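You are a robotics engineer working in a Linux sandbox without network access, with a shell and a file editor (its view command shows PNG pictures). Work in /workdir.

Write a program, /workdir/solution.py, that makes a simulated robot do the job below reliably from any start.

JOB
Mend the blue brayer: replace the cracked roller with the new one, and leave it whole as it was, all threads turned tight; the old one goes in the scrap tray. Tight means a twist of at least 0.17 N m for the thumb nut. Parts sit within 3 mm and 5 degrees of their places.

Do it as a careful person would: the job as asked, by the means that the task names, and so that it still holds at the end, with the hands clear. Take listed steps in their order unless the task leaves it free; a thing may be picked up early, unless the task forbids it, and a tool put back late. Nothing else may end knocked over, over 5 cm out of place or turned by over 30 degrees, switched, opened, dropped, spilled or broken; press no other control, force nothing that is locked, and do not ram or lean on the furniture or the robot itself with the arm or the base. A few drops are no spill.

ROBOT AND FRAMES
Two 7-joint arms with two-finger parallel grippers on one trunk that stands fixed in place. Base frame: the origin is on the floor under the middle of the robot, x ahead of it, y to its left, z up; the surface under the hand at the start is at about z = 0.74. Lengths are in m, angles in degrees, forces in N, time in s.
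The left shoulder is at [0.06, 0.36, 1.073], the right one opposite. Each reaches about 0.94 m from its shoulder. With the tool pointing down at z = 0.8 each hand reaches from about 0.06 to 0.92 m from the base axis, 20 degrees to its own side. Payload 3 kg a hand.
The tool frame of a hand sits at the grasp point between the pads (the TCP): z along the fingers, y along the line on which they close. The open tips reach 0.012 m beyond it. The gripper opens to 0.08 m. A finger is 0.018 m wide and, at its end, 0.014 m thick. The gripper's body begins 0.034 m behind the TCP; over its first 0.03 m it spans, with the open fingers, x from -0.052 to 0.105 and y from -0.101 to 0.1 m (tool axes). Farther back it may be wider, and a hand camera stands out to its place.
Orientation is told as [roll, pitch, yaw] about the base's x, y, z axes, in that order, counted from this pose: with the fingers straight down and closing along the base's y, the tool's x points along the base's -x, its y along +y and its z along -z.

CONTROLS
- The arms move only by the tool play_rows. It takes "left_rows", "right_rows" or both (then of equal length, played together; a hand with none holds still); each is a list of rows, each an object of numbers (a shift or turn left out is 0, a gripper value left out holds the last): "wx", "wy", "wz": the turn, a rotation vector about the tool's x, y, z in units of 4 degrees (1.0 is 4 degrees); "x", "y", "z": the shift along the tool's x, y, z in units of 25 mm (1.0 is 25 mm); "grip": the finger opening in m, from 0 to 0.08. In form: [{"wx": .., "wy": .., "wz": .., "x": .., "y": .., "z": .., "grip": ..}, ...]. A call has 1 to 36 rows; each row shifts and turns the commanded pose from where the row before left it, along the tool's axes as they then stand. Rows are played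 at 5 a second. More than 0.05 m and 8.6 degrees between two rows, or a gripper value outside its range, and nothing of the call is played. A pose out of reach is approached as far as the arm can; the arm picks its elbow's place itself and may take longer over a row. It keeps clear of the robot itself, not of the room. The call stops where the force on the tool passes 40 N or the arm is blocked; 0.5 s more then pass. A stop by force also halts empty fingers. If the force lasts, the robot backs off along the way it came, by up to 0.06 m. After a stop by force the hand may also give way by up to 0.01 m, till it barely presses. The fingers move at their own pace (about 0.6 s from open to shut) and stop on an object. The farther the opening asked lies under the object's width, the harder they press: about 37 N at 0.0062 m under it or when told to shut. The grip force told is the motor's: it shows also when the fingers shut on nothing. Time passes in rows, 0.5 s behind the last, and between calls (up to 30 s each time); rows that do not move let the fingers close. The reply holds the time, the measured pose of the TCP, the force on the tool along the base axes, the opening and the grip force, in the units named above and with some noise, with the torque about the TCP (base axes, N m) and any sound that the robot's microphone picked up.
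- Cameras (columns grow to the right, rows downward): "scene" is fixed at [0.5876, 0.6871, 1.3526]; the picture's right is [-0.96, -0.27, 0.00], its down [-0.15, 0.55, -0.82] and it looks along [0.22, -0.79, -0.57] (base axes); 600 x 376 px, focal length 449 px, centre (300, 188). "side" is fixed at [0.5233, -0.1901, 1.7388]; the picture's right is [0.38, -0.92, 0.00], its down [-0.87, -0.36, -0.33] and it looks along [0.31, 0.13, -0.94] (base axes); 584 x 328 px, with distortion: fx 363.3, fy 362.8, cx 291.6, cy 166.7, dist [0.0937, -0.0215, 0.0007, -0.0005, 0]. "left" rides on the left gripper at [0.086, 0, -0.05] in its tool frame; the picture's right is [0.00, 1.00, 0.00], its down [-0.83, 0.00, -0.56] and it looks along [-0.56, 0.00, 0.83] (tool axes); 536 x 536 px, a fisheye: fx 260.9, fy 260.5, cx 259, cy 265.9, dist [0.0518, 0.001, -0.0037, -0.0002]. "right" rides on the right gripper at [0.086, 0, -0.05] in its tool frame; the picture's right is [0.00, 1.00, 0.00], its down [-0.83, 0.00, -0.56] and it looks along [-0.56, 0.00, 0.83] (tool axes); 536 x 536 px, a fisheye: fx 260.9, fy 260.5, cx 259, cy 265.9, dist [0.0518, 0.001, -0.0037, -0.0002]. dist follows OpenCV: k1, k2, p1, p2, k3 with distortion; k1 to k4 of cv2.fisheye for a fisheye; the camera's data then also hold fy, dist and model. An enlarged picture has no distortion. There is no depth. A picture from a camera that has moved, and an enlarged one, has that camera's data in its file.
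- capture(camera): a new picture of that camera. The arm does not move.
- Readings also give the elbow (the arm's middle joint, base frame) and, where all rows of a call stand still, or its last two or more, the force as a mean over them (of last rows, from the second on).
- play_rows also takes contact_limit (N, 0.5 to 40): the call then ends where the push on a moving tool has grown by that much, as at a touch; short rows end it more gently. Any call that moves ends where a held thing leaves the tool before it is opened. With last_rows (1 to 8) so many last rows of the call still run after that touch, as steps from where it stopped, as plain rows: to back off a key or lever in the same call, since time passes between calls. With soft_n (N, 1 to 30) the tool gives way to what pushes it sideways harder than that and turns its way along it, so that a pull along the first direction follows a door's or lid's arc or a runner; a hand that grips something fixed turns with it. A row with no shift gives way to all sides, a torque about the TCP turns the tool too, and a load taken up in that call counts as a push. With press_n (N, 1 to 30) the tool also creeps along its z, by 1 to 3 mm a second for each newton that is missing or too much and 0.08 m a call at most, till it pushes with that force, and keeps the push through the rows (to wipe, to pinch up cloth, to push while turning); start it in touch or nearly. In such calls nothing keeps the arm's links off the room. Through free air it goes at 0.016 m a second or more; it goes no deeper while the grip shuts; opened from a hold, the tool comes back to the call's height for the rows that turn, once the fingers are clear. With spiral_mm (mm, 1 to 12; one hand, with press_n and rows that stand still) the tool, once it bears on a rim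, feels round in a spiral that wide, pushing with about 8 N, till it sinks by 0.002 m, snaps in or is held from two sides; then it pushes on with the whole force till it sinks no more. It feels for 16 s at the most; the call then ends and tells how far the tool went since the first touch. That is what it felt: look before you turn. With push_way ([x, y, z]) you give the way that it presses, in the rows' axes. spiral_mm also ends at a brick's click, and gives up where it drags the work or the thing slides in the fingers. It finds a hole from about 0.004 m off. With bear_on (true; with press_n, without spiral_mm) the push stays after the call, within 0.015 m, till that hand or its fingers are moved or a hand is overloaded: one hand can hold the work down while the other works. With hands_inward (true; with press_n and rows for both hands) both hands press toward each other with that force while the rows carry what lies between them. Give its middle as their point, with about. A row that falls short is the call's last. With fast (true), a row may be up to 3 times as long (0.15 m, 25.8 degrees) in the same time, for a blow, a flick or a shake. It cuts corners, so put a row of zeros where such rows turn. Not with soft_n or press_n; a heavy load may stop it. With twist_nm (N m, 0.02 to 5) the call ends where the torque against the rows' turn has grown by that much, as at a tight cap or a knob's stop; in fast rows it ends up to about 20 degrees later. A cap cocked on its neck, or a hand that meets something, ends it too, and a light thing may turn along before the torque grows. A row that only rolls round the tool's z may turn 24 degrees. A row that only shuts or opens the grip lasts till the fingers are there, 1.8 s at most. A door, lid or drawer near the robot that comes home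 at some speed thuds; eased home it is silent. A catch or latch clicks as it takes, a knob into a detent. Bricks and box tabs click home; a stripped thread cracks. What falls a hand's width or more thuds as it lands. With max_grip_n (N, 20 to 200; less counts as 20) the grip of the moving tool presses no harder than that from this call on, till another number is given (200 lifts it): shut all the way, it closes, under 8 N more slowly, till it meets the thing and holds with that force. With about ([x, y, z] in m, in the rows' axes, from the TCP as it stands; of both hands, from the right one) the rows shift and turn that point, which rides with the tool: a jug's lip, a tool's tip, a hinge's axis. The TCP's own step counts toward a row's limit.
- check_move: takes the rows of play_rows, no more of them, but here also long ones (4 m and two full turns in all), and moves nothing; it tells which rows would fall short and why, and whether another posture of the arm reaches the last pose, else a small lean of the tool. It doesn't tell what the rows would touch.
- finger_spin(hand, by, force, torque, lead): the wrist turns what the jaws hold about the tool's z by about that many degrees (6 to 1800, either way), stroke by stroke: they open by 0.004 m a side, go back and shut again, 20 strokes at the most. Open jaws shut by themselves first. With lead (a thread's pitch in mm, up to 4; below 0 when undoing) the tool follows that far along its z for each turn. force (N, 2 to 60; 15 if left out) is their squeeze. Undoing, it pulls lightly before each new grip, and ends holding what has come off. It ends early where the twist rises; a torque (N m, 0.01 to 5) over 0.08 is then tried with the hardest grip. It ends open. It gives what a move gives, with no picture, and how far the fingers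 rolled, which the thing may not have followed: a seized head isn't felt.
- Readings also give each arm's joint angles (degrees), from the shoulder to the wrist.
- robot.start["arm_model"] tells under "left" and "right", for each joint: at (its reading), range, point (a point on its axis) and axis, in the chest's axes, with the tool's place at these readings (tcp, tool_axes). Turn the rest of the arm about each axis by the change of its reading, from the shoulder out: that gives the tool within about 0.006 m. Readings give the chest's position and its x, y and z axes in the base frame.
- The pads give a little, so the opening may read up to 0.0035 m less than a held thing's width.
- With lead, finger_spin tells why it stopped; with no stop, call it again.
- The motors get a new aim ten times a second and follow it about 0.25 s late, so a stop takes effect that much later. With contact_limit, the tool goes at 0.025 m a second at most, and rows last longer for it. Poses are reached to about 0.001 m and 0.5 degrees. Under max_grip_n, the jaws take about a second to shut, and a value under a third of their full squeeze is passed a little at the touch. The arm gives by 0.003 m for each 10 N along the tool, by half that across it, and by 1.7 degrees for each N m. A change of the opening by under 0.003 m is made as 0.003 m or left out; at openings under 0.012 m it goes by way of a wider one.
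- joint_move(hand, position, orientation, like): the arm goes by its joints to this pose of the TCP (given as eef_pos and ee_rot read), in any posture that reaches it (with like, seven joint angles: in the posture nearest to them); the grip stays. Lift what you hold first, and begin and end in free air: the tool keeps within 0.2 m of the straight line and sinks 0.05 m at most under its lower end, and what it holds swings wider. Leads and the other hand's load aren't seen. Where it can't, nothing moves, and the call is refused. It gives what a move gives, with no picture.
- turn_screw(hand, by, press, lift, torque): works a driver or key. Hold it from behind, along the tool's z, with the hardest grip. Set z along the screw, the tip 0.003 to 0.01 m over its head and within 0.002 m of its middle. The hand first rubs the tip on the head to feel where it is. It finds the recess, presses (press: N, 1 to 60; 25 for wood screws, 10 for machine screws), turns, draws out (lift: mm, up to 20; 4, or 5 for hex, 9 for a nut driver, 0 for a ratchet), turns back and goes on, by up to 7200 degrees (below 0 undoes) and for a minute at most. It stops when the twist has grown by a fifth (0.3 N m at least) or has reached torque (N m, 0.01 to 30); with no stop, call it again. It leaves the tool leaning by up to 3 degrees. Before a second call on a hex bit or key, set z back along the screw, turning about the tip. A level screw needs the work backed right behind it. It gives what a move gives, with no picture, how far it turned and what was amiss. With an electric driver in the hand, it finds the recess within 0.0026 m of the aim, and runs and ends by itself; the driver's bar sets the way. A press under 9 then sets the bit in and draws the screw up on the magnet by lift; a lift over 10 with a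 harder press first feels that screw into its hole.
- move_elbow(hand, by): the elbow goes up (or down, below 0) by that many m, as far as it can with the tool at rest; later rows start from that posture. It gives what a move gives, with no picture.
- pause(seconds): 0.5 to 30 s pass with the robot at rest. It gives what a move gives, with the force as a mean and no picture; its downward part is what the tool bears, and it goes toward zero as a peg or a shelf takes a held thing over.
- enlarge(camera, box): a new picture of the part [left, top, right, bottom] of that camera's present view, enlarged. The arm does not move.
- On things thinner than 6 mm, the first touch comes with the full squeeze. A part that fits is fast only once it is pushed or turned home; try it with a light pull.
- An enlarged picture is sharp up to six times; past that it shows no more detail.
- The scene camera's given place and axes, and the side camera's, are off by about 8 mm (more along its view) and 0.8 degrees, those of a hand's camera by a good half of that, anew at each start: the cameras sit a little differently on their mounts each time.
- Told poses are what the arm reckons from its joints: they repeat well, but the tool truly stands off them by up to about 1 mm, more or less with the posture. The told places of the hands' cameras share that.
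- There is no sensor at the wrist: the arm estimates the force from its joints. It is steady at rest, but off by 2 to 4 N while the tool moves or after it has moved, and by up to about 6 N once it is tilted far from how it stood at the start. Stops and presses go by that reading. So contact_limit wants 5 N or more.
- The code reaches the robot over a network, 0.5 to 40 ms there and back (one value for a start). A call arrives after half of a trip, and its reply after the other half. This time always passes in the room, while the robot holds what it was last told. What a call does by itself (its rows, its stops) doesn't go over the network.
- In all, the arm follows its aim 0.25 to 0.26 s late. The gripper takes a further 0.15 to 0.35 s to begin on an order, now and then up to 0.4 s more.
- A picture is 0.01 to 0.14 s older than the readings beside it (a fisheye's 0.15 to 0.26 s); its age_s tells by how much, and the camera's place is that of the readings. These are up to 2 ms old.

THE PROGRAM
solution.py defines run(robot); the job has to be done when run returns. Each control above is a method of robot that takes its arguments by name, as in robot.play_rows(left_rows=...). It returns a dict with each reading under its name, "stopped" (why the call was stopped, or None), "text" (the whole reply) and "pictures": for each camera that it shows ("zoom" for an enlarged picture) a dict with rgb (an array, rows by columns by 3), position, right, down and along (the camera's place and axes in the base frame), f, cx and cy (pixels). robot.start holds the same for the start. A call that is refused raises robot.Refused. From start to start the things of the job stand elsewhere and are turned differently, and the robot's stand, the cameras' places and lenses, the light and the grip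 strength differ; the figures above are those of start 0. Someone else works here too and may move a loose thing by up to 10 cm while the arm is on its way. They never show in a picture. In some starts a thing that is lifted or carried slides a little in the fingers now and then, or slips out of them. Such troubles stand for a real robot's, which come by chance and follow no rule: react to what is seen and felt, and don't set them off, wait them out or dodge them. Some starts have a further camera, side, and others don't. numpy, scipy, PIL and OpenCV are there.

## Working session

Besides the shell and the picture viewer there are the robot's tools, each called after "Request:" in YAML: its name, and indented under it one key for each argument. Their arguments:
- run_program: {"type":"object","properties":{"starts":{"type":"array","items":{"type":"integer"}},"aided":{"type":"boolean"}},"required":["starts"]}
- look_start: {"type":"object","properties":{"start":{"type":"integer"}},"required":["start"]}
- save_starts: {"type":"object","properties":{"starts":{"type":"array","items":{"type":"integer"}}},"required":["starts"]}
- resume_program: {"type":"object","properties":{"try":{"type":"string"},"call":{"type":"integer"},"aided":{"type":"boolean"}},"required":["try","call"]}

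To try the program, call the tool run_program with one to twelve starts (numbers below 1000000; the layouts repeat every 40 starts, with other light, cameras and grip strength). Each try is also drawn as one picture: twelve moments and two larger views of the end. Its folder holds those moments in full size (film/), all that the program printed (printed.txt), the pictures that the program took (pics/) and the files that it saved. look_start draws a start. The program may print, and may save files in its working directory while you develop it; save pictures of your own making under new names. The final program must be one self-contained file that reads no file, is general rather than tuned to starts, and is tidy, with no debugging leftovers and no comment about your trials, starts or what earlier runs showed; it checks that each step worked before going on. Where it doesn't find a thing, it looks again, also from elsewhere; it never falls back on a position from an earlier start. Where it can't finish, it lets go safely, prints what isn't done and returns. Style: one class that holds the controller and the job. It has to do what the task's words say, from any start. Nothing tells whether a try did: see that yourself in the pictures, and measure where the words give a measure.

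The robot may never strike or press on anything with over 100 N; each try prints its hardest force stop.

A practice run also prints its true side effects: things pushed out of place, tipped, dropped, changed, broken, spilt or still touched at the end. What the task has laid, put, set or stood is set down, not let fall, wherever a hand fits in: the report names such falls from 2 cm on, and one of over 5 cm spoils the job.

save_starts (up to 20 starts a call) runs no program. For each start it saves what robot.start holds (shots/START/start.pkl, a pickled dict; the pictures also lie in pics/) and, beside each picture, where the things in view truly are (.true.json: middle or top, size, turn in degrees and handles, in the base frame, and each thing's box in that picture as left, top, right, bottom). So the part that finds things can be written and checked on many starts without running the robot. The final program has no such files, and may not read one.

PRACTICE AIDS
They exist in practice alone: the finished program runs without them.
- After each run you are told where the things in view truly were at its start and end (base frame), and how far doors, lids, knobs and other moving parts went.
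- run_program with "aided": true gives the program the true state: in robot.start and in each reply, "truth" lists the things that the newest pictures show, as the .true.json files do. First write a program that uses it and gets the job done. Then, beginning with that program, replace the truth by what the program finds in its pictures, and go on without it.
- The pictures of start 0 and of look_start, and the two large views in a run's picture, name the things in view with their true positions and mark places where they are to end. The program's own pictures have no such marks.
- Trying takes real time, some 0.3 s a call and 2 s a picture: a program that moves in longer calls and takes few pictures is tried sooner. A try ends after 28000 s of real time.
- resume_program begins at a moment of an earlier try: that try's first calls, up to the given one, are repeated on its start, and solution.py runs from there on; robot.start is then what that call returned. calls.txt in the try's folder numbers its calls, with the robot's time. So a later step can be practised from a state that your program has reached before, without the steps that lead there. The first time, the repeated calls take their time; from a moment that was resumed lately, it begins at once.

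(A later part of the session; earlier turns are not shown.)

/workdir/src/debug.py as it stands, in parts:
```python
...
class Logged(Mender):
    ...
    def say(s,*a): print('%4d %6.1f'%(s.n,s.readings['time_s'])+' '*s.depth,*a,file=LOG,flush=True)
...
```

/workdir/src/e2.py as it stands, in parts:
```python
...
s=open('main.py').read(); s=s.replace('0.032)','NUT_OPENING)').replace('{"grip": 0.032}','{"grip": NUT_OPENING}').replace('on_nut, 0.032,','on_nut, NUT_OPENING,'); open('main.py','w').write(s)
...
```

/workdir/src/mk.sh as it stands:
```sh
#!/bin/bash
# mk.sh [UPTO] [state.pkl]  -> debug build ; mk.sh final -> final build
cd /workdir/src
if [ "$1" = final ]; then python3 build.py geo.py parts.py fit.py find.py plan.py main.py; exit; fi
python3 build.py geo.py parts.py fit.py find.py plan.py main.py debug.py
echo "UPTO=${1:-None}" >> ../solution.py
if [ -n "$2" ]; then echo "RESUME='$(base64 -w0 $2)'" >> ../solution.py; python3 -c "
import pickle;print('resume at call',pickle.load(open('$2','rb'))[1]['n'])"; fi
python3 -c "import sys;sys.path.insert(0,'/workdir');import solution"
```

Request:
run_program:
  starts: [520,521,522,523,524,525,526,527,528,529,530,531]

```text
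start 520: the program ran to its end; ended at 1181 s after 625 calls; force stops 0; side effects: none; picture: runs/049_start520/film.png
truly, at the start (base frame, m): brayer frame middle [0.789, -0.077, 0.766], turned -17.0 degrees; new roller middle [0.94, -0.281, 0.762], turned -37.0 degrees; keeper plate middle [0.769, -0.139, 0.786], turned -17.0 degrees; thumb nut middle [0.728, -0.103, 0.789], turned -17.0 degrees; thumb nut middle [0.824, -0.132, 0.789], turned -17.0 degrees; cracked roller middle [0.764, -0.158, 0.77], turned -17.0 degrees; scrap top [0.81, 0.2, 0.744], turned -87.0 degrees; scrap tray middle [0.81, 0.2, 0.755], turned -87.0 degrees; roller cradle middle [0.81, -0.34, 0.758], turned 0.0 degrees
truly, at the end (base frame, m): brayer frame middle [0.788, -0.076, 0.766], turned -17.0 degrees; new roller middle [0.763, -0.157, 0.77], turned -17.0 degrees; keeper plate middle [0.77, -0.139, 0.786], turned -17.0 degrees; thumb nut middle [0.728, -0.102, 0.789], turned -36.0 degrees; thumb nut middle [0.823, -0.131, 0.789], turned -43.0 degrees; cracked roller middle [0.807, 0.201, 0.766], turned 3.0 degrees; scrap top [0.81, 0.2, 0.744], turned -87.0 degrees; roller cradle middle [0.81, -0.34, 0.758], turned 0.0 degrees; scrap tray middle [0.81, 0.2, 0.755], turned -87.0 degrees
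The brayer is mended and the cracked roller lies in the scrap tray.

start 521: the program ran to its end; ended at 1029 s after 567 calls; force stops 0; side effects: none; picture: runs/049_start521/film.png
truly, at the start (base frame, m): brayer frame middle [0.679, 0.139, 0.766], turned -30.0 degrees; new roller middle [0.695, -0.121, 0.77], turned 14.0 degrees; keeper plate middle [0.647, 0.083, 0.786], turned -30.0 degrees; thumb nut middle [0.615, 0.127, 0.789], turned -30.0 degrees; thumb nut middle [0.702, 0.077, 0.789], turned -30.0 degrees; cracked roller middle [0.637, 0.066, 0.77], turned -30.0 degrees; scrap top [0.71, 0.35, 0.744], turned -87.0 degrees; roller cradle middle [0.705, -0.16, 0.758], turned 14.0 degrees; scrap tray middle [0.71, 0.35, 0.755], turned -87.0 degrees
truly, at the end (base frame, m): brayer frame middle [0.678, 0.14, 0.766], turned -30.0 degrees; new roller middle [0.637, 0.067, 0.77], turned -30.0 degrees; keeper plate middle [0.646, 0.083, 0.786], turned -30.0 degrees; thumb nut middle [0.614, 0.128, 0.789], turned -14.0 degrees; thumb nut middle [0.701, 0.078, 0.789], turned -21.0 degrees; cracked roller middle [0.71, 0.357, 0.766], turned 3.0 degrees; scrap top [0.71, 0.35, 0.744], turned -87.0 degrees; scrap tray middle [0.71, 0.35, 0.755], turned -87.0 degrees; roller cradle middle [0.705, -0.16, 0.758], turned 14.0 degrees
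The brayer is mended and the cracked roller lies in the scrap tray.

start 522: the program ran to its end; ended at 1088 s after 573 calls; force stops 0; side effects: none; picture: runs/049_start522/film.png
truly, at the start (base frame, m): brayer frame middle [0.635, -0.133, 0.766], turned -5.0 degrees; new roller middle [0.82, -0.096, 0.762], turned 105.0 degrees; keeper plate middle [0.629, -0.197, 0.786], turned -5.0 degrees; thumb nut middle [0.581, -0.171, 0.789], turned -5.0 degrees; thumb nut middle [0.681, -0.179, 0.789], turned -5.0 degrees; cracked roller middle [0.628, -0.217, 0.77], turned -5.0 degrees; scrap top [0.71, 0.15, 0.744], turned -87.0 degrees; scrap tray middle [0.71, 0.15, 0.755], turned -87.0 degrees; roller cradle middle [0.71, -0.39, 0.758], turned 0.0 degrees
truly, at the end (base frame, m): brayer frame middle [0.643, -0.139, 0.766], turned -10.0 degrees; new roller middle [0.629, -0.221, 0.77], turned -10.0 degrees; keeper plate middle [0.632, -0.202, 0.786], turned -10.0 degrees; thumb nut middle [0.587, -0.171, 0.789], turned -22.0 degrees; thumb nut middle [0.685, -0.188, 0.789], turned 38.0 degrees; cracked roller middle [0.712, 0.157, 0.766], turned 3.0 degrees; scrap top [0.71, 0.15, 0.744], turned -87.0 degrees; roller cradle middle [0.71, -0.39, 0.758], turned 0.0 degrees; scrap tray middle [0.71, 0.15, 0.755], turned -87.0 degrees
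The brayer is mended and the cracked roller lies in the scrap tray.

start 523: the program ran to its end; ended at 1101 s after 592 calls; force stops 0; side effects: none; picture: runs/049_start523/film.png
truly, at the start (base frame, m): brayer frame middle [0.79, -0.031, 0.766], turned -54.0 degrees; new roller middle [0.812, -0.368, 0.768], turned 105.0 degrees; keeper plate middle [0.738, -0.069, 0.786], turned -54.0 degrees; thumb nut middle [0.727, -0.015, 0.789], turned -54.0 degrees; thumb nut middle [0.785, -0.096, 0.789], turned -54.0 degrees; cracked roller middle [0.722, -0.08, 0.77], turned -54.0 degrees; scrap top [0.81, 0.2, 0.744], turned -87.0 degrees; roller cradle middle [0.816, -0.386, 0.758], turned 1.0 degrees; scrap tray middle [0.81, 0.2, 0.755], turned -87.0 degrees
truly, at the end (base frame, m): brayer frame middle [0.79, -0.031, 0.766], turned -53.0 degrees; new roller middle [0.723, -0.08, 0.77], turned 127.0 degrees; keeper plate middle [0.738, -0.069, 0.786], turned -54.0 degrees; thumb nut middle [0.727, -0.016, 0.789], turned -97.0 degrees; thumb nut middle [0.786, -0.096, 0.789], turned -43.0 degrees; cracked roller middle [0.811, 0.198, 0.766], turned -177.0 degrees; scrap top [0.81, 0.2, 0.744], turned -87.0 degrees; roller cradle middle [0.816, -0.386, 0.758], turned 1.0 degrees; scrap tray middle [0.81, 0.2, 0.755], turned -87.0 degrees
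The brayer is mended and the cracked roller lies in the scrap tray.

start 524: the program ran to its end; ended at 1052 s after 583 calls; force stops 0; side effects: none; picture: runs/049_start524/film.png
truly, at the start (base frame, m): brayer frame middle [0.703, -0.113, 0.766], turned 4.0 degrees; new roller middle [0.751, -0.282, 0.762], turned -21.0 degrees; keeper plate middle [0.708, -0.178, 0.786], turned 4.0 degrees; thumb nut middle [0.656, -0.159, 0.789], turned 4.0 degrees; thumb nut middle [0.756, -0.152, 0.789], turned 4.0 degrees; cracked roller middle [0.709, -0.197, 0.77], turned 4.0 degrees; scrap top [0.71, 0.15, 0.744], turned -87.0 degrees; scrap tray middle [0.71, 0.15, 0.755], turned -87.0 degrees; roller cradle middle [0.718, -0.388, 0.758], turned 16.0 degrees
truly, at the end (base frame, m): brayer frame middle [0.704, -0.113, 0.766], turned 4.0 degrees; new roller middle [0.709, -0.196, 0.77], turned 4.0 degrees; keeper plate middle [0.708, -0.178, 0.786], turned 4.0 degrees; thumb nut middle [0.657, -0.159, 0.789], turned -6.0 degrees; thumb nut middle [0.756, -0.151, 0.789], turned 13.0 degrees; cracked roller middle [0.713, 0.149, 0.766], turned 3.0 degrees; scrap top [0.71, 0.15, 0.744], turned -87.0 degrees; roller cradle middle [0.718, -0.388, 0.758], turned 16.0 degrees; scrap tray middle [0.71, 0.15, 0.755], turned -87.0 degrees
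The brayer is mended and the cracked roller lies in the scrap tray.

start 525: the program ran to its end; ended at 1102 s after 589 calls; force stops 0; side effects: none; picture: runs/049_start525/film.png
truly, at the start (base frame, m): brayer frame middle [0.743, 0.037, 0.766], turned -23.0 degrees; new roller middle [0.691, -0.165, 0.762], turned 162.0 degrees; keeper plate middle [0.718, -0.022, 0.786], turned -23.0 degrees; thumb nut middle [0.681, 0.018, 0.789], turned -23.0 degrees; thumb nut middle [0.773, -0.021, 0.789], turned -23.0 degrees; cracked roller middle [0.711, -0.04, 0.77], turned -23.0 degrees; scrap top [0.76, 0.25, 0.744], turned -87.0 degrees; scrap tray middle [0.76, 0.25, 0.755], turned -87.0 degrees; roller cradle middle [0.76, -0.29, 0.758], turned 0.0 degrees
truly, at the end (base frame, m): brayer frame middle [0.744, 0.038, 0.766], turned -23.0 degrees; new roller middle [0.712, -0.039, 0.77], turned 157.0 degrees; keeper plate middle [0.72, -0.021, 0.786], turned -23.0 degrees; thumb nut middle [0.681, 0.019, 0.789], turned -35.0 degrees; thumb nut middle [0.773, -0.02, 0.789], turned -15.0 degrees; cracked roller middle [0.764, 0.248, 0.766], turned 2.0 degrees; scrap top [0.76, 0.25, 0.744], turned -87.0 degrees; roller cradle middle [0.76, -0.29, 0.758], turned 0.0 degrees; scrap tray middle [0.76, 0.25, 0.755], turned -87.0 degrees
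The brayer is mended and the cracked roller lies in the scrap tray.

start 526: the program ran to its end; ended at 1076 s after 583 calls; force stops 0; side effects: none; picture: runs/049_start526/film.png
truly, at the start (base frame, m): brayer frame middle [0.619, -0.106, 0.766], turned 1.0 degrees; new roller middle [0.775, -0.205, 0.762], turned -131.0 degrees; keeper plate middle [0.621, -0.17, 0.786], turned 1.0 degrees; thumb nut middle [0.57, -0.149, 0.789], turned 1.0 degrees; thumb nut middle [0.67, -0.147, 0.789], turned 1.0 degrees; cracked roller middle [0.621, -0.19, 0.77], turned 1.0 degrees; scrap top [0.71, 0.2, 0.744], turned -87.0 degrees; scrap tray middle [0.71, 0.2, 0.755], turned -87.0 degrees; roller cradle middle [0.71, -0.34, 0.758], turned 0.0 degrees
truly, at the end (base frame, m): brayer frame middle [0.62, -0.107, 0.766], turned 2.0 degrees; new roller middle [0.622, -0.191, 0.77], turned -178.0 degrees; keeper plate middle [0.621, -0.172, 0.786], turned 2.0 degrees; thumb nut middle [0.571, -0.15, 0.789], turned -14.0 degrees; thumb nut middle [0.671, -0.148, 0.789], turned 5.0 degrees; cracked roller middle [0.713, 0.2, 0.766], turned 3.0 degrees; scrap top [0.71, 0.2, 0.744], turned -87.0 degrees; roller cradle middle [0.71, -0.34, 0.758], turned 0.0 degrees; scrap tray middle [0.71, 0.2, 0.755], turned -87.0 degrees
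The brayer is mended and the cracked roller lies in the scrap tray.

start 527: the program ran to its end; ended at 1172 s after 638 calls; force stops 0; side effects: none; picture: runs/049_start527/film.png
truly, at the start (base frame, m): brayer frame middle [0.771, -0.013, 0.766], turned 9.0 degrees; new roller middle [0.861, -0.261, 0.767], turned 61.0 degrees; keeper plate middle [0.78, -0.076, 0.786], turned 9.0 degrees; thumb nut middle [0.728, -0.062, 0.789], turned 9.0 degrees; thumb nut middle [0.826, -0.046, 0.789], turned 9.0 degrees; cracked roller middle [0.783, -0.096, 0.77], turned 9.0 degrees; scrap top [0.76, 0.25, 0.744], turned -87.0 degrees; scrap tray middle [0.76, 0.25, 0.755], turned -87.0 degrees; roller cradle middle [0.823, -0.32, 0.758], turned -26.0 degrees
truly, at the end (base frame, m): brayer frame middle [0.771, -0.013, 0.766], turned 9.0 degrees; new roller middle [0.784, -0.096, 0.77], turned 9.0 degrees; keeper plate middle [0.781, -0.077, 0.786], turned 9.0 degrees; thumb nut middle [0.727, -0.062, 0.789], turned -8.0 degrees; thumb nut middle [0.826, -0.047, 0.789], turned 9.0 degrees; cracked roller middle [0.764, 0.248, 0.766], turned 3.0 degrees; scrap top [0.76, 0.25, 0.744], turned -87.0 degrees; roller cradle middle [0.823, -0.32, 0.758], turned -26.0 degrees; scrap tray middle [0.76, 0.25, 0.755], turned -87.0 degrees
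The brayer is mended and the cracked roller lies in the scrap tray.

start 528: the program ran to its end; ended at 1213 s after 694 calls; force stops 0; side effects: none; picture: runs/049_start528/film.png
truly, at the start (base frame, m): brayer frame middle [0.742, 0.051, 0.766], turned 46.0 degrees; new roller middle [0.768, -0.231, 0.765], turned 119.0 degrees; keeper plate middle [0.789, 0.006, 0.786], turned 46.0 degrees; thumb nut middle [0.738, -0.014, 0.789], turned 46.0 degrees; thumb nut middle [0.807, 0.057, 0.789], turned 46.0 degrees; cracked roller middle [0.803, -0.008, 0.77], turned 46.0 degrees; scrap top [0.71, 0.25, 0.744], turned -87.0 degrees; scrap tray middle [0.71, 0.25, 0.755], turned -87.0 degrees
truly, at the end (base frame, m): brayer frame middle [0.743, 0.051, 0.766], turned 46.0 degrees; new roller middle [0.804, -0.007, 0.77], turned -135.0 degrees; keeper plate middle [0.789, 0.007, 0.786], turned 46.0 degrees; thumb nut middle [0.738, -0.014, 0.789], turned 86.0 degrees; thumb nut middle [0.808, 0.058, 0.789], turned 57.0 degrees; cracked roller middle [0.711, 0.258, 0.766], turned 0.0 degrees; scrap top [0.71, 0.259, 0.744], turned -90.0 degrees; roller cradle middle [0.755, -0.325, 0.758], turned -12.0 degrees; scrap tray middle [0.71, 0.259, 0.755], turned -90.0 degrees
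The brayer is mended and the cracked roller lies in the scrap tray.

start 529: the program ran to its end; ended at 1083 s after 590 calls; force stops 0; side effects: none; picture: runs/049_start529/film.png
truly, at the start (base frame, m): brayer frame middle [0.746, -0.134, 0.766], turned -59.0 degrees; new roller middle [0.788, -0.39, 0.77], turned 0.0 degrees; keeper plate middle [0.691, -0.167, 0.786], turned -59.0 degrees; thumb nut middle [0.685, -0.112, 0.789], turned -59.0 degrees; thumb nut middle [0.736, -0.198, 0.789], turned -59.0 degrees; cracked roller middle [0.674, -0.177, 0.77], turned -59.0 degrees; scrap top [0.76, 0.15, 0.744], turned -87.0 degrees; scrap tray middle [0.76, 0.15, 0.755], turned -87.0 degrees
truly, at the end (base frame, m): brayer frame middle [0.747, -0.135, 0.766], turned -59.0 degrees; new roller middle [0.675, -0.178, 0.77], turned -59.0 degrees; keeper plate middle [0.691, -0.168, 0.786], turned -59.0 degrees; thumb nut middle [0.685, -0.113, 0.789], turned -70.0 degrees; thumb nut middle [0.736, -0.199, 0.789], turned -108.0 degrees; cracked roller middle [0.761, 0.15, 0.766], turned 3.0 degrees; scrap top [0.76, 0.15, 0.744], turned -87.0 degrees; roller cradle middle [0.789, -0.429, 0.758], turned 0.0 degrees; scrap tray middle [0.76, 0.15, 0.755], turned -87.0 degrees
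The brayer is mended and the cracked roller lies in the scrap tray.

start 530: the program ran to its end; ended at 1029 s after 570 calls; force stops 0; side effects: none; picture: runs/049_start530/film.png
truly, at the start (base frame, m): brayer frame middle [0.662, -0.063, 0.766], turned 48.0 degrees; new roller middle [0.71, -0.279, 0.762], turned 15.0 degrees; keeper plate middle [0.71, -0.106, 0.786], turned 48.0 degrees; thumb nut middle [0.66, -0.128, 0.789], turned 48.0 degrees; thumb nut middle [0.727, -0.053, 0.789], turned 48.0 degrees; cracked roller middle [0.725, -0.119, 0.77], turned 48.0 degrees; scrap top [0.71, 0.15, 0.744], turned -87.0 degrees; scrap tray middle [0.71, 0.15, 0.755], turned -87.0 degrees; roller cradle middle [0.71, -0.39, 0.758], turned 0.0 degrees
truly, at the end (base frame, m): brayer frame middle [0.663, -0.063, 0.766], turned 48.0 degrees; new roller middle [0.726, -0.119, 0.77], turned 48.0 degrees; keeper plate middle [0.712, -0.106, 0.786], turned 48.0 degrees; thumb nut middle [0.661, -0.128, 0.789], turned 122.0 degrees; thumb nut middle [0.728, -0.054, 0.789], turned 58.0 degrees; cracked roller middle [0.713, 0.148, 0.766], turned 3.0 degrees; scrap top [0.71, 0.15, 0.744], turned -87.0 degrees; roller cradle middle [0.71, -0.39, 0.758], turned 0.0 degrees; scrap tray middle [0.71, 0.15, 0.755], turned -87.0 degrees
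The brayer is mended and the cracked roller lies in the scrap tray.

start 531: the program ran to its end; ended at 1289 s after 687 calls; force stops 0; side effects: none; picture: runs/049_start531/film.png
truly, at the start (base frame, m): brayer frame middle [0.665, -0.076, 0.766], turned 41.0 degrees; new roller middle [0.838, 0.09, 0.762], turned -111.0 degrees; keeper plate middle [0.707, -0.125, 0.786], turned 41.0 degrees; thumb nut middle [0.655, -0.14, 0.789], turned 41.0 degrees; thumb nut middle [0.73, -0.075, 0.789], turned 41.0 degrees; cracked roller middle [0.72, -0.139, 0.77], turned 41.0 degrees; scrap top [0.71, 0.25, 0.744], turned -87.0 degrees; roller cradle middle [0.71, -0.29, 0.758], turned 0.0 degrees; scrap tray middle [0.71, 0.25, 0.755], turned -87.0 degrees
truly, at the end (base frame, m): brayer frame middle [0.664, -0.076, 0.766], turned 41.0 degrees; new roller middle [0.72, -0.139, 0.77], turned 41.0 degrees; keeper plate middle [0.707, -0.125, 0.786], turned 41.0 degrees; thumb nut middle [0.654, -0.141, 0.789], turned 13.0 degrees; thumb nut middle [0.73, -0.075, 0.789], turned 37.0 degrees; cracked roller middle [0.71, 0.249, 0.766], turned 3.0 degrees; scrap top [0.71, 0.25, 0.744], turned -87.0 degrees; roller cradle middle [0.71, -0.29, 0.758], turned 0.0 degrees; scrap tray middle [0.71, 0.25, 0.755], turned -87.0 degrees
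The brayer is mended and the cracked roller lies in the scrap tray.
```

```bash
cd /workdir/runs && head -c 600 049_start528/calls.txt; echo; grep -n -i "stop\|left the\|thud\|sound" 049_start528/calls.txt | grep -v "torque" | cut -c1-250 | head -20; ls 049_start528/pics | wc -l; ls 049_start528/film
```

```text
1 2.5 s play_rows
2 4.6 s play_rows
3 5.6 s pause
4 5.6 s capture
5 10.1 s play_rows
6 11.1 s pause
7 11.1 s capture
8 15.6 s pause
9 15.6 s enlarge
10 18.5 s play_rows
11 23.3 s play_rows
12 24.3 s pause
13 24.3 s capture
14 25.4 s pause
15 25.4 s enlarge
16 28.5 s play_rows
17 29.5 s pause
18 29.5 s enlarge
19 32.6 s play_rows
20 33.6 s pause
21 33.6 s enlarge
22 37.2 s play_rows
23 38.2 s pause
24 38.3 s capture
25 40.5 s pause
26 40.5 s enlarge
27 43.3 s play_rows
28 46.8 s play_rows
29 47.8 s pause
30 47.8 s enlarge
31 50.9 s play_rows
32 51.9 s pause
33 51.9 s enlarge
34 55.1 s play_rows
256
00_0s.png
01_37s.png
02_76s.png
03_133s.png
04_192s.png
05_278s.png
06_394s.png
07_570s.png
08_744s.png
09_922s.png
10_1079s.png
11_1213s.png
```

View /workdir/runs/049_start528/film.png

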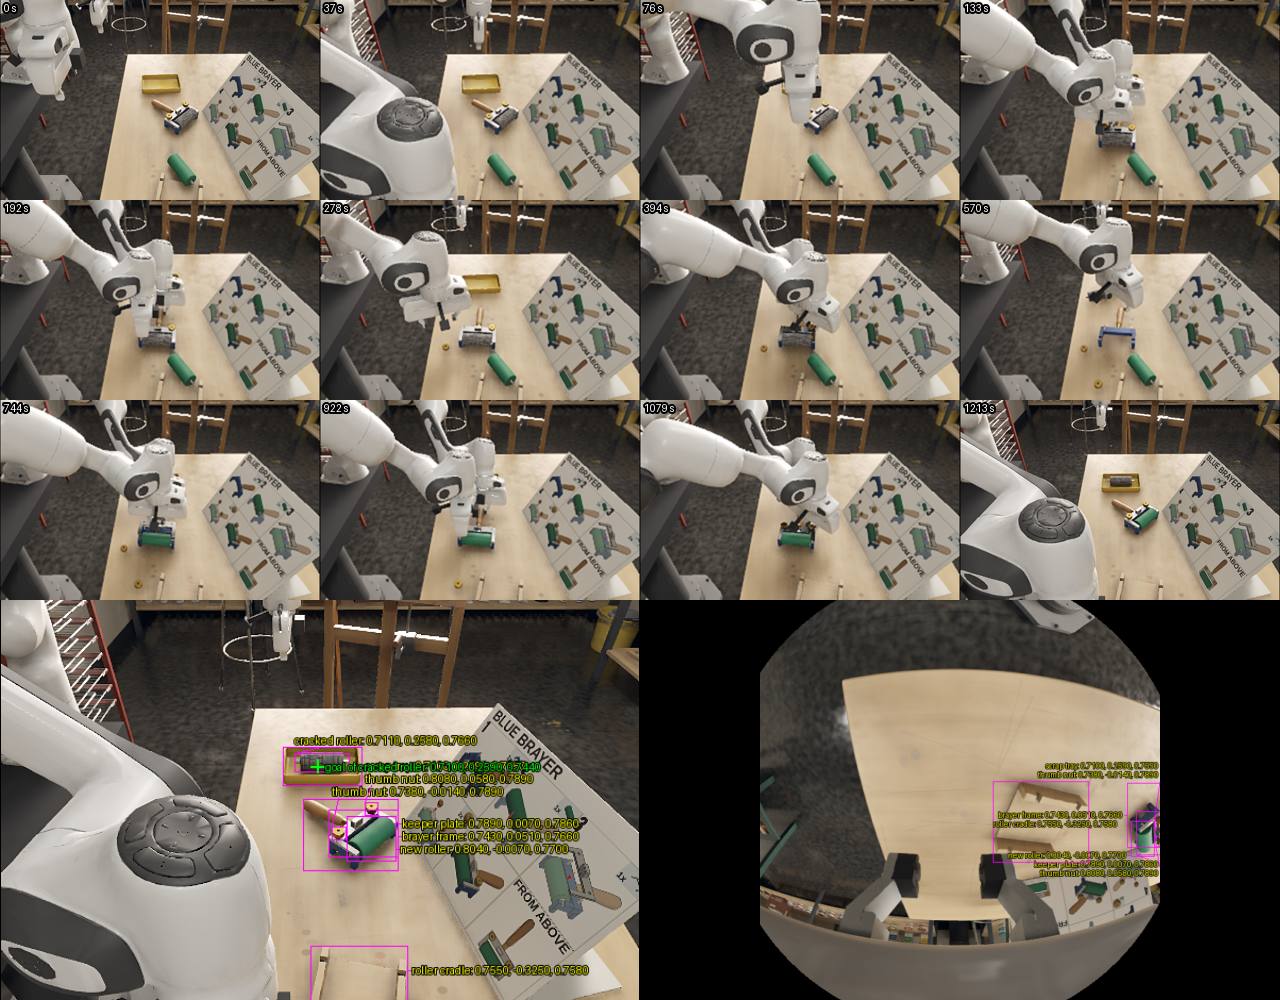

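```bash
cd /workdir/src && ./mk.sh 6 && cat >> ../solution.py <<'E'
_c=Logged.call
def c2(s,control,**a):
    rep=_c(s,control,**a)
    t=[(t['centre'],t['yaw']) for t in rep.get('truth',[]) if t['name']=='scrap tray']
    if t and t!=getattr(s,'tr',None): s.tr=t; s.say('TRAY',t)
    return rep
Logged.call=c2
E
```

```text
(no output)
```

Request:
run_program:
  starts: [528]
  aided: true

```text
start 528: the program ran to its end; ended at 515 s after 282 calls; force stops 0; side effects: none; picture: runs/050_start528/film.png
truly, at the start (base frame, m): brayer frame middle [0.742, 0.051, 0.766], turned 46.0 degrees; new roller middle [0.768, -0.231, 0.765], turned 119.0 degrees; keeper plate middle [0.789, 0.006, 0.786], turned 46.0 degrees; thumb nut middle [0.738, -0.014, 0.789], turned 46.0 degrees; thumb nut middle [0.807, 0.057, 0.789], turned 46.0 degrees; cracked roller middle [0.803, -0.008, 0.77], turned 46.0 degrees; scrap top [0.71, 0.25, 0.744], turned -87.0 degrees; scrap tray middle [0.71, 0.25, 0.755], turned -87.0 degrees
truly, at the end (base frame, m): brayer frame middle [0.699, -0.028, 0.766], turned -6.0 degrees; new roller middle [0.768, -0.231, 0.765], turned 119.0 degrees; keeper plate middle [0.635, -0.443, 0.75], turned 0.0 degrees; thumb nut middle [0.574, -0.123, 0.748], turned -68.0 degrees; thumb nut middle [0.634, -0.282, 0.748], turned -81.0 degrees; cracked roller middle [0.711, 0.247, 0.766], turned 2.0 degrees; scrap top [0.71, 0.25, 0.744], turned -87.0 degrees; scrap tray middle [0.71, 0.25, 0.755], turned -87.0 degrees; roller cradle middle [0.755, -0.325, 0.758], turned -12.0 degrees
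done
```

```bash
cd /workdir/runs/049_start528 && awk '$2>470 && $2<680' calls.txt | awk '{printf "%s:%s:%s ", $1,$2,substr($4,1,2)}'; echo; ls pics | grep png | sed -n '48,90p' | tr '\n' ' '; cat pics/$(ls pics | grep json | sed -n 60p) | head -c 600
```

```text
250:472.4:pl 251:473.4:pa 252:473.4:en 253:474.2:pl 254:474.9:pl 255:475.6:pl 256:477.1:pl 257:479.0:pl 258:480.3:pl 259:481.3:pa 260:481.3:en 261:484.5:pl 262:487.6:pl 263:488.6:pa 264:488.6:en 265:488.6:en 266:489.6:pl 267:490.4:pl 268:491.1:pl 269:494.2:pl 270:495.3:pl 271:512.9:pl 272:513.9:pa 273:513.9:en 274:514.0:en 275:514.8:pl 276:515.5:pl 277:516.2:pl 278:517.8:pl 279:518.7:pl 280:520.0:pl 281:521.0:pa 282:521.0:en 283:521.0:en 284:524.5:pl 285:525.4:pl 286:526.7:pl 287:528.4:pl 288:533.0:pl 289:534.0:pa 290:534.0:en 291:535.0:pl 292:535.7:pl 293:536.4:pl 294:539.7:pl 295:541.4:pl 296:546.7:pl 297:547.8:pl 298:549.1:pl 299:550.7:pl 300:554.4:pl 301:555.8:jo 302:559.3:pl 303:560.3:pa 304:560.3:ca 305:566.9:pa 306:566.9:en 307:568.6:pa 308:568.6:en 309:570.3:pa 310:570.3:en 311:572.0:pa 312:572.0:en 313:573.5:pa 314:573.5:en 315:578.2:pl 316:581.0:pl 317:582.0:pa 318:582.0:en 319:583.5:pa 320:583.5:en 321:584.3:pl 322:585.0:pl 323:585.7:pl 324:588.9:pl 325:590.7:pl 326:592.2:pl 327:593.8:pl 328:595.1:pl 329:596.0:pl 330:597.3:pl 331:598.3:pa 332:598.3:ca 333:605.3:pa 334:605.3:en 335:606.8:pa 336:606.8:en 337:608.5:pa 338:608.5:en 339:610.3:pa 340:610.3:en 341:612.1:pa 342:612.1:en 343:614.4:pl 344:615.8:pl 345:616.8:pa 346:616.8:en 347:618.2:pa 348:618.2:en 349:619.0:pl 350:622.3:pl 351:623.9:pl 352:632.3:pl 353:633.3:pa 354:633.3:en 355:633.4:en 356:633.4:en 357:633.4:en 358:636.2:pl 359:637.2:pa 360:637.2:en 361:637.2:en 362:638.1:pl 363:639.6:pl 364:640.7:pl 365:642.0:pl 366:643.0:pa 367:643.0:en 368:644.5:pl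 369:645.5:pa 370:645.5:en 371:645.5:en 372:645.5:en 373:646.7:pl 374:649.8:pl 375:650.8:pa 376:650.8:en 377:653.1:pl 378:653.8:pl 379:654.5:pl 380:657.6:pl 381:658.9:pl 382:659.9:pl 383:662.8:pl 384:663.8:pa 385:663.8:en 386:664.9:pa 387:664.9:en 388:665.9:pl 389:666.7:pl 390:667.5:pl 391:670.8:pl 392:672.4:pl 393:679.8:pl 
301_zoom.png 305_zoom.png 306_zoom.png 315_zoom.png 316_zoom.png 324_zoom.png 325_zoom.png 332_zoom.png 347_right.png 349_zoom.png 351_zoom.png 354_zoom.png 356_zoom.png 358_zoom.png 362_zoom.png 364_zoom.png 376_left.png 379_zoom.png 381_zoom.png 383_zoom.png 385_zoom.png 387_zoom.png 391_zoom.png 393_zoom.png 399_zoom.png 400_zoom.png 401_zoom.png 402_zoom.png 406_zoom.png 407_zoom.png 413_zoom.png 416_zoom.png 417_zoom.png 418_zoom.png 422_zoom.png 431_zoom.png 433_zoom.png 445_zoom.png 446_zoom.png 447_zoom.png 454_zoom.png 455_zoom.png 456_zoom.png {"position": [0.63, -0.0987, 0.9403], "right": [-0.6615, 0.7499, -0.0043], "down": [0.6179, 0.5482, 0.5636], "along": [0.425, 0.3702, -0.8261], "f": 486.7, "cx": -285.9, "cy": 174.4, "age_s": 0.201}
```

```bash
cd /workdir/runs/049_start528/pics && python3 - <<'E'
import cv2,numpy as np
fs=['347_right','349_zoom','362_zoom','376_left','379_zoom','391_zoom']
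ims=[cv2.putText(cv2.resize(cv2.imread(f+'.png'),(480,480)),f,(5,20),0,.7,(255,0,255),2) for f in fs]
cv2.imwrite('/workdir/view/s528.png',np.vstack([np.hstack(ims[:3]),np.hstack(ims[3:])]))
E
```

```text
(no output)
```

View /workdir/view/s528.png

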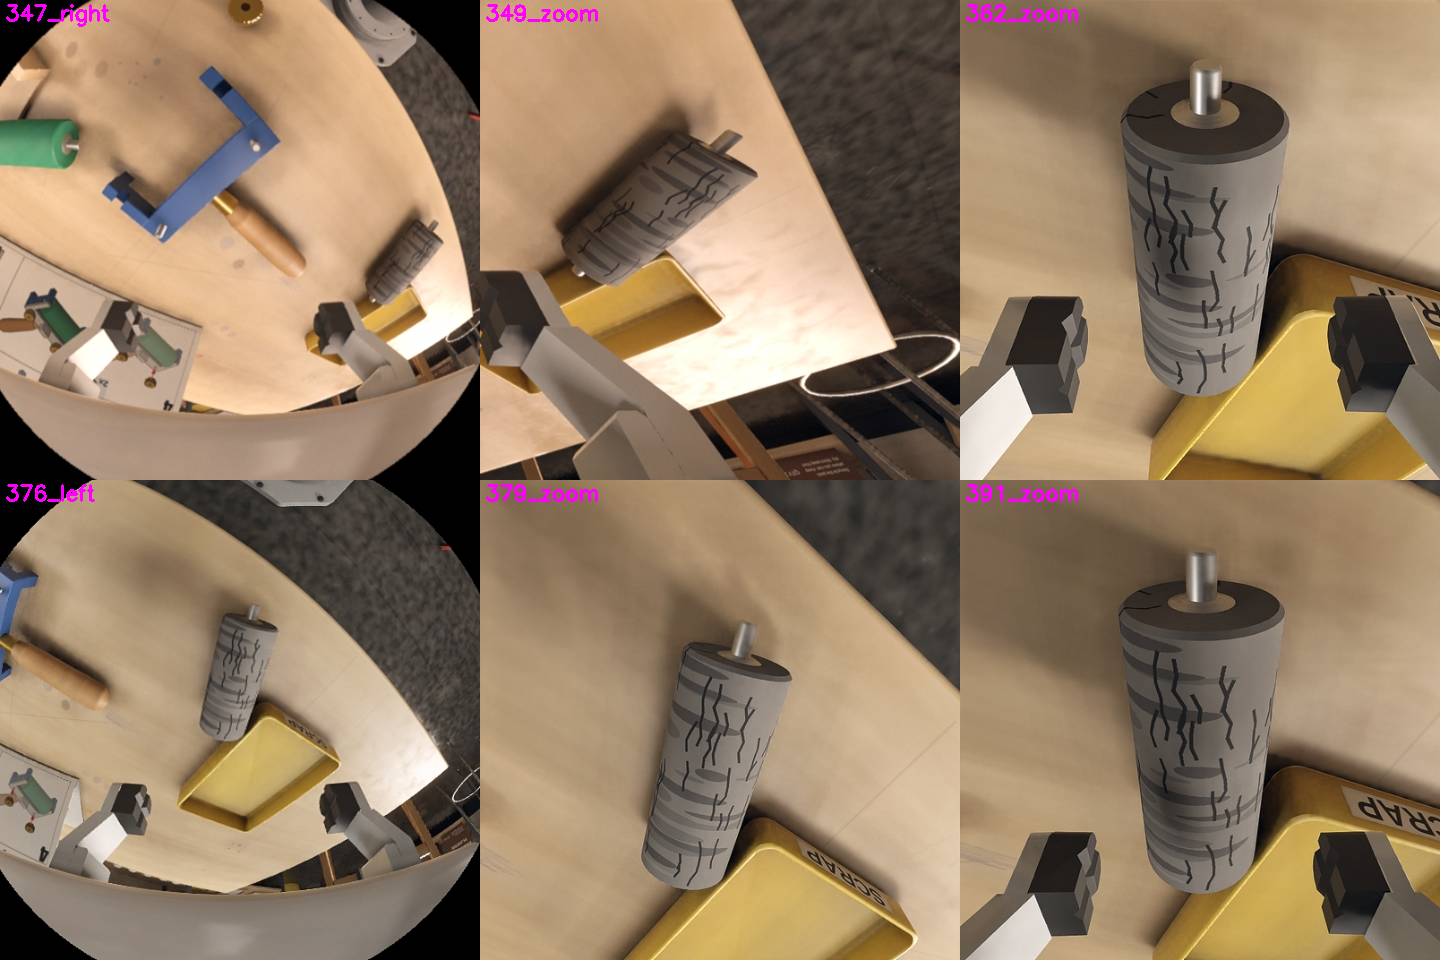

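```bash
cd /workdir/runs && for r in 035 036 037 038 039 041 046 047 048; do n=0; k=0; s=0; for d in ${r}_*; do [ -f $d/log.txt ] || continue; grep -q INJECTED $d/log.txt && continue; n=$((n+1)); c=$(grep -c " retrieve$" $d/log.txt); k=$((k+c)); [ $c -gt 0 ] && s=$((s+1)); done; echo "$r runs $n slips $k in $s"; done; for d in 04[1678]_*; do grep -A1 " retrieve$" $d/log.txt | grep find | awk -v d=$d '{print d,$2,$4,$5,$6}'; done
```

```text
035 runs 0 slips 0 in 0
036 runs 0 slips 0 in 0
037 runs 0 slips 0 in 0
038 runs 1 slips 0 in 0
039 runs 1 slips 0 in 0
041 runs 12 slips 3 in 2
046 runs 12 slips 5 in 3
047 runs 12 slips 4 in 3
048 runs 4 slips 2 in 1
041_start485 106.9 new roller 
041_start485 599.3 new roller 
041_start491 312.5 near thumb nut
046_start444 452.5 keeper plate 
046_start444 554.8 cracked roller 
046_start444 929.0 far thumb nut
046_start511 539.6 cracked roller 
046_start513 699.8 near thumb nut
047_start444 421.1 far thumb nut
047_start444 684.7 keeper plate 
047_start489 682.4 near thumb nut
047_start509 745.3 near thumb nut
048_start511 661.1 near thumb nut
048_start511 1089.3 brayer  
```

```bash
cd /workdir/src && ./mk.sh final && cmp /workdir/solution.py old/solution_final_b.py && echo SAME; wc -l /workdir/solution.py; grep -n "delivered" -A14 main.py | head -80
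```

```text
SAME
1855 /workdir/solution.py
796:    def delivered(self, item):
797-        goal = self.goal_of(item)
798-        if goal is None or self.load or item.mounted:
799-            return goal is None and item.mounted
800-        if item is self.old:
801-            return np.all(np.abs(offset(goal, item.place)[:3]) < (0.07, 0.045, 0.008))
802-        return np.all(np.array(apart(goal, item.place)) < (0.015, 8))
803-
804-    def bring(self, item):
805-        """Takes the item to its goal, by way of a free spot if no one grip suits both ends."""
806-        for _ in range(2 * TRIES):
807:            if self.delivered(item):
808-                return
809-            if self.on_stud(item):
810-                self.reach_nut(item)
811-                self.screw_down(item)
812-                continue
813-            goal = self.goal_of(item)
814-            if goal is None:
815-                self.steady_brayer()
816-            elif item.mounted:
817-                self.bench_brayer()
818-            ends = self.ways(item, goal, plain_ways(SIDE, item.grips) if self.load else None)
819-            if not ends:
820-                raise RuntimeError(f"no hand can put the {item.name} where it belongs")
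821-            starts = self.held_ways(goal) if self.load else self.ways(item, item.place, ends)
```

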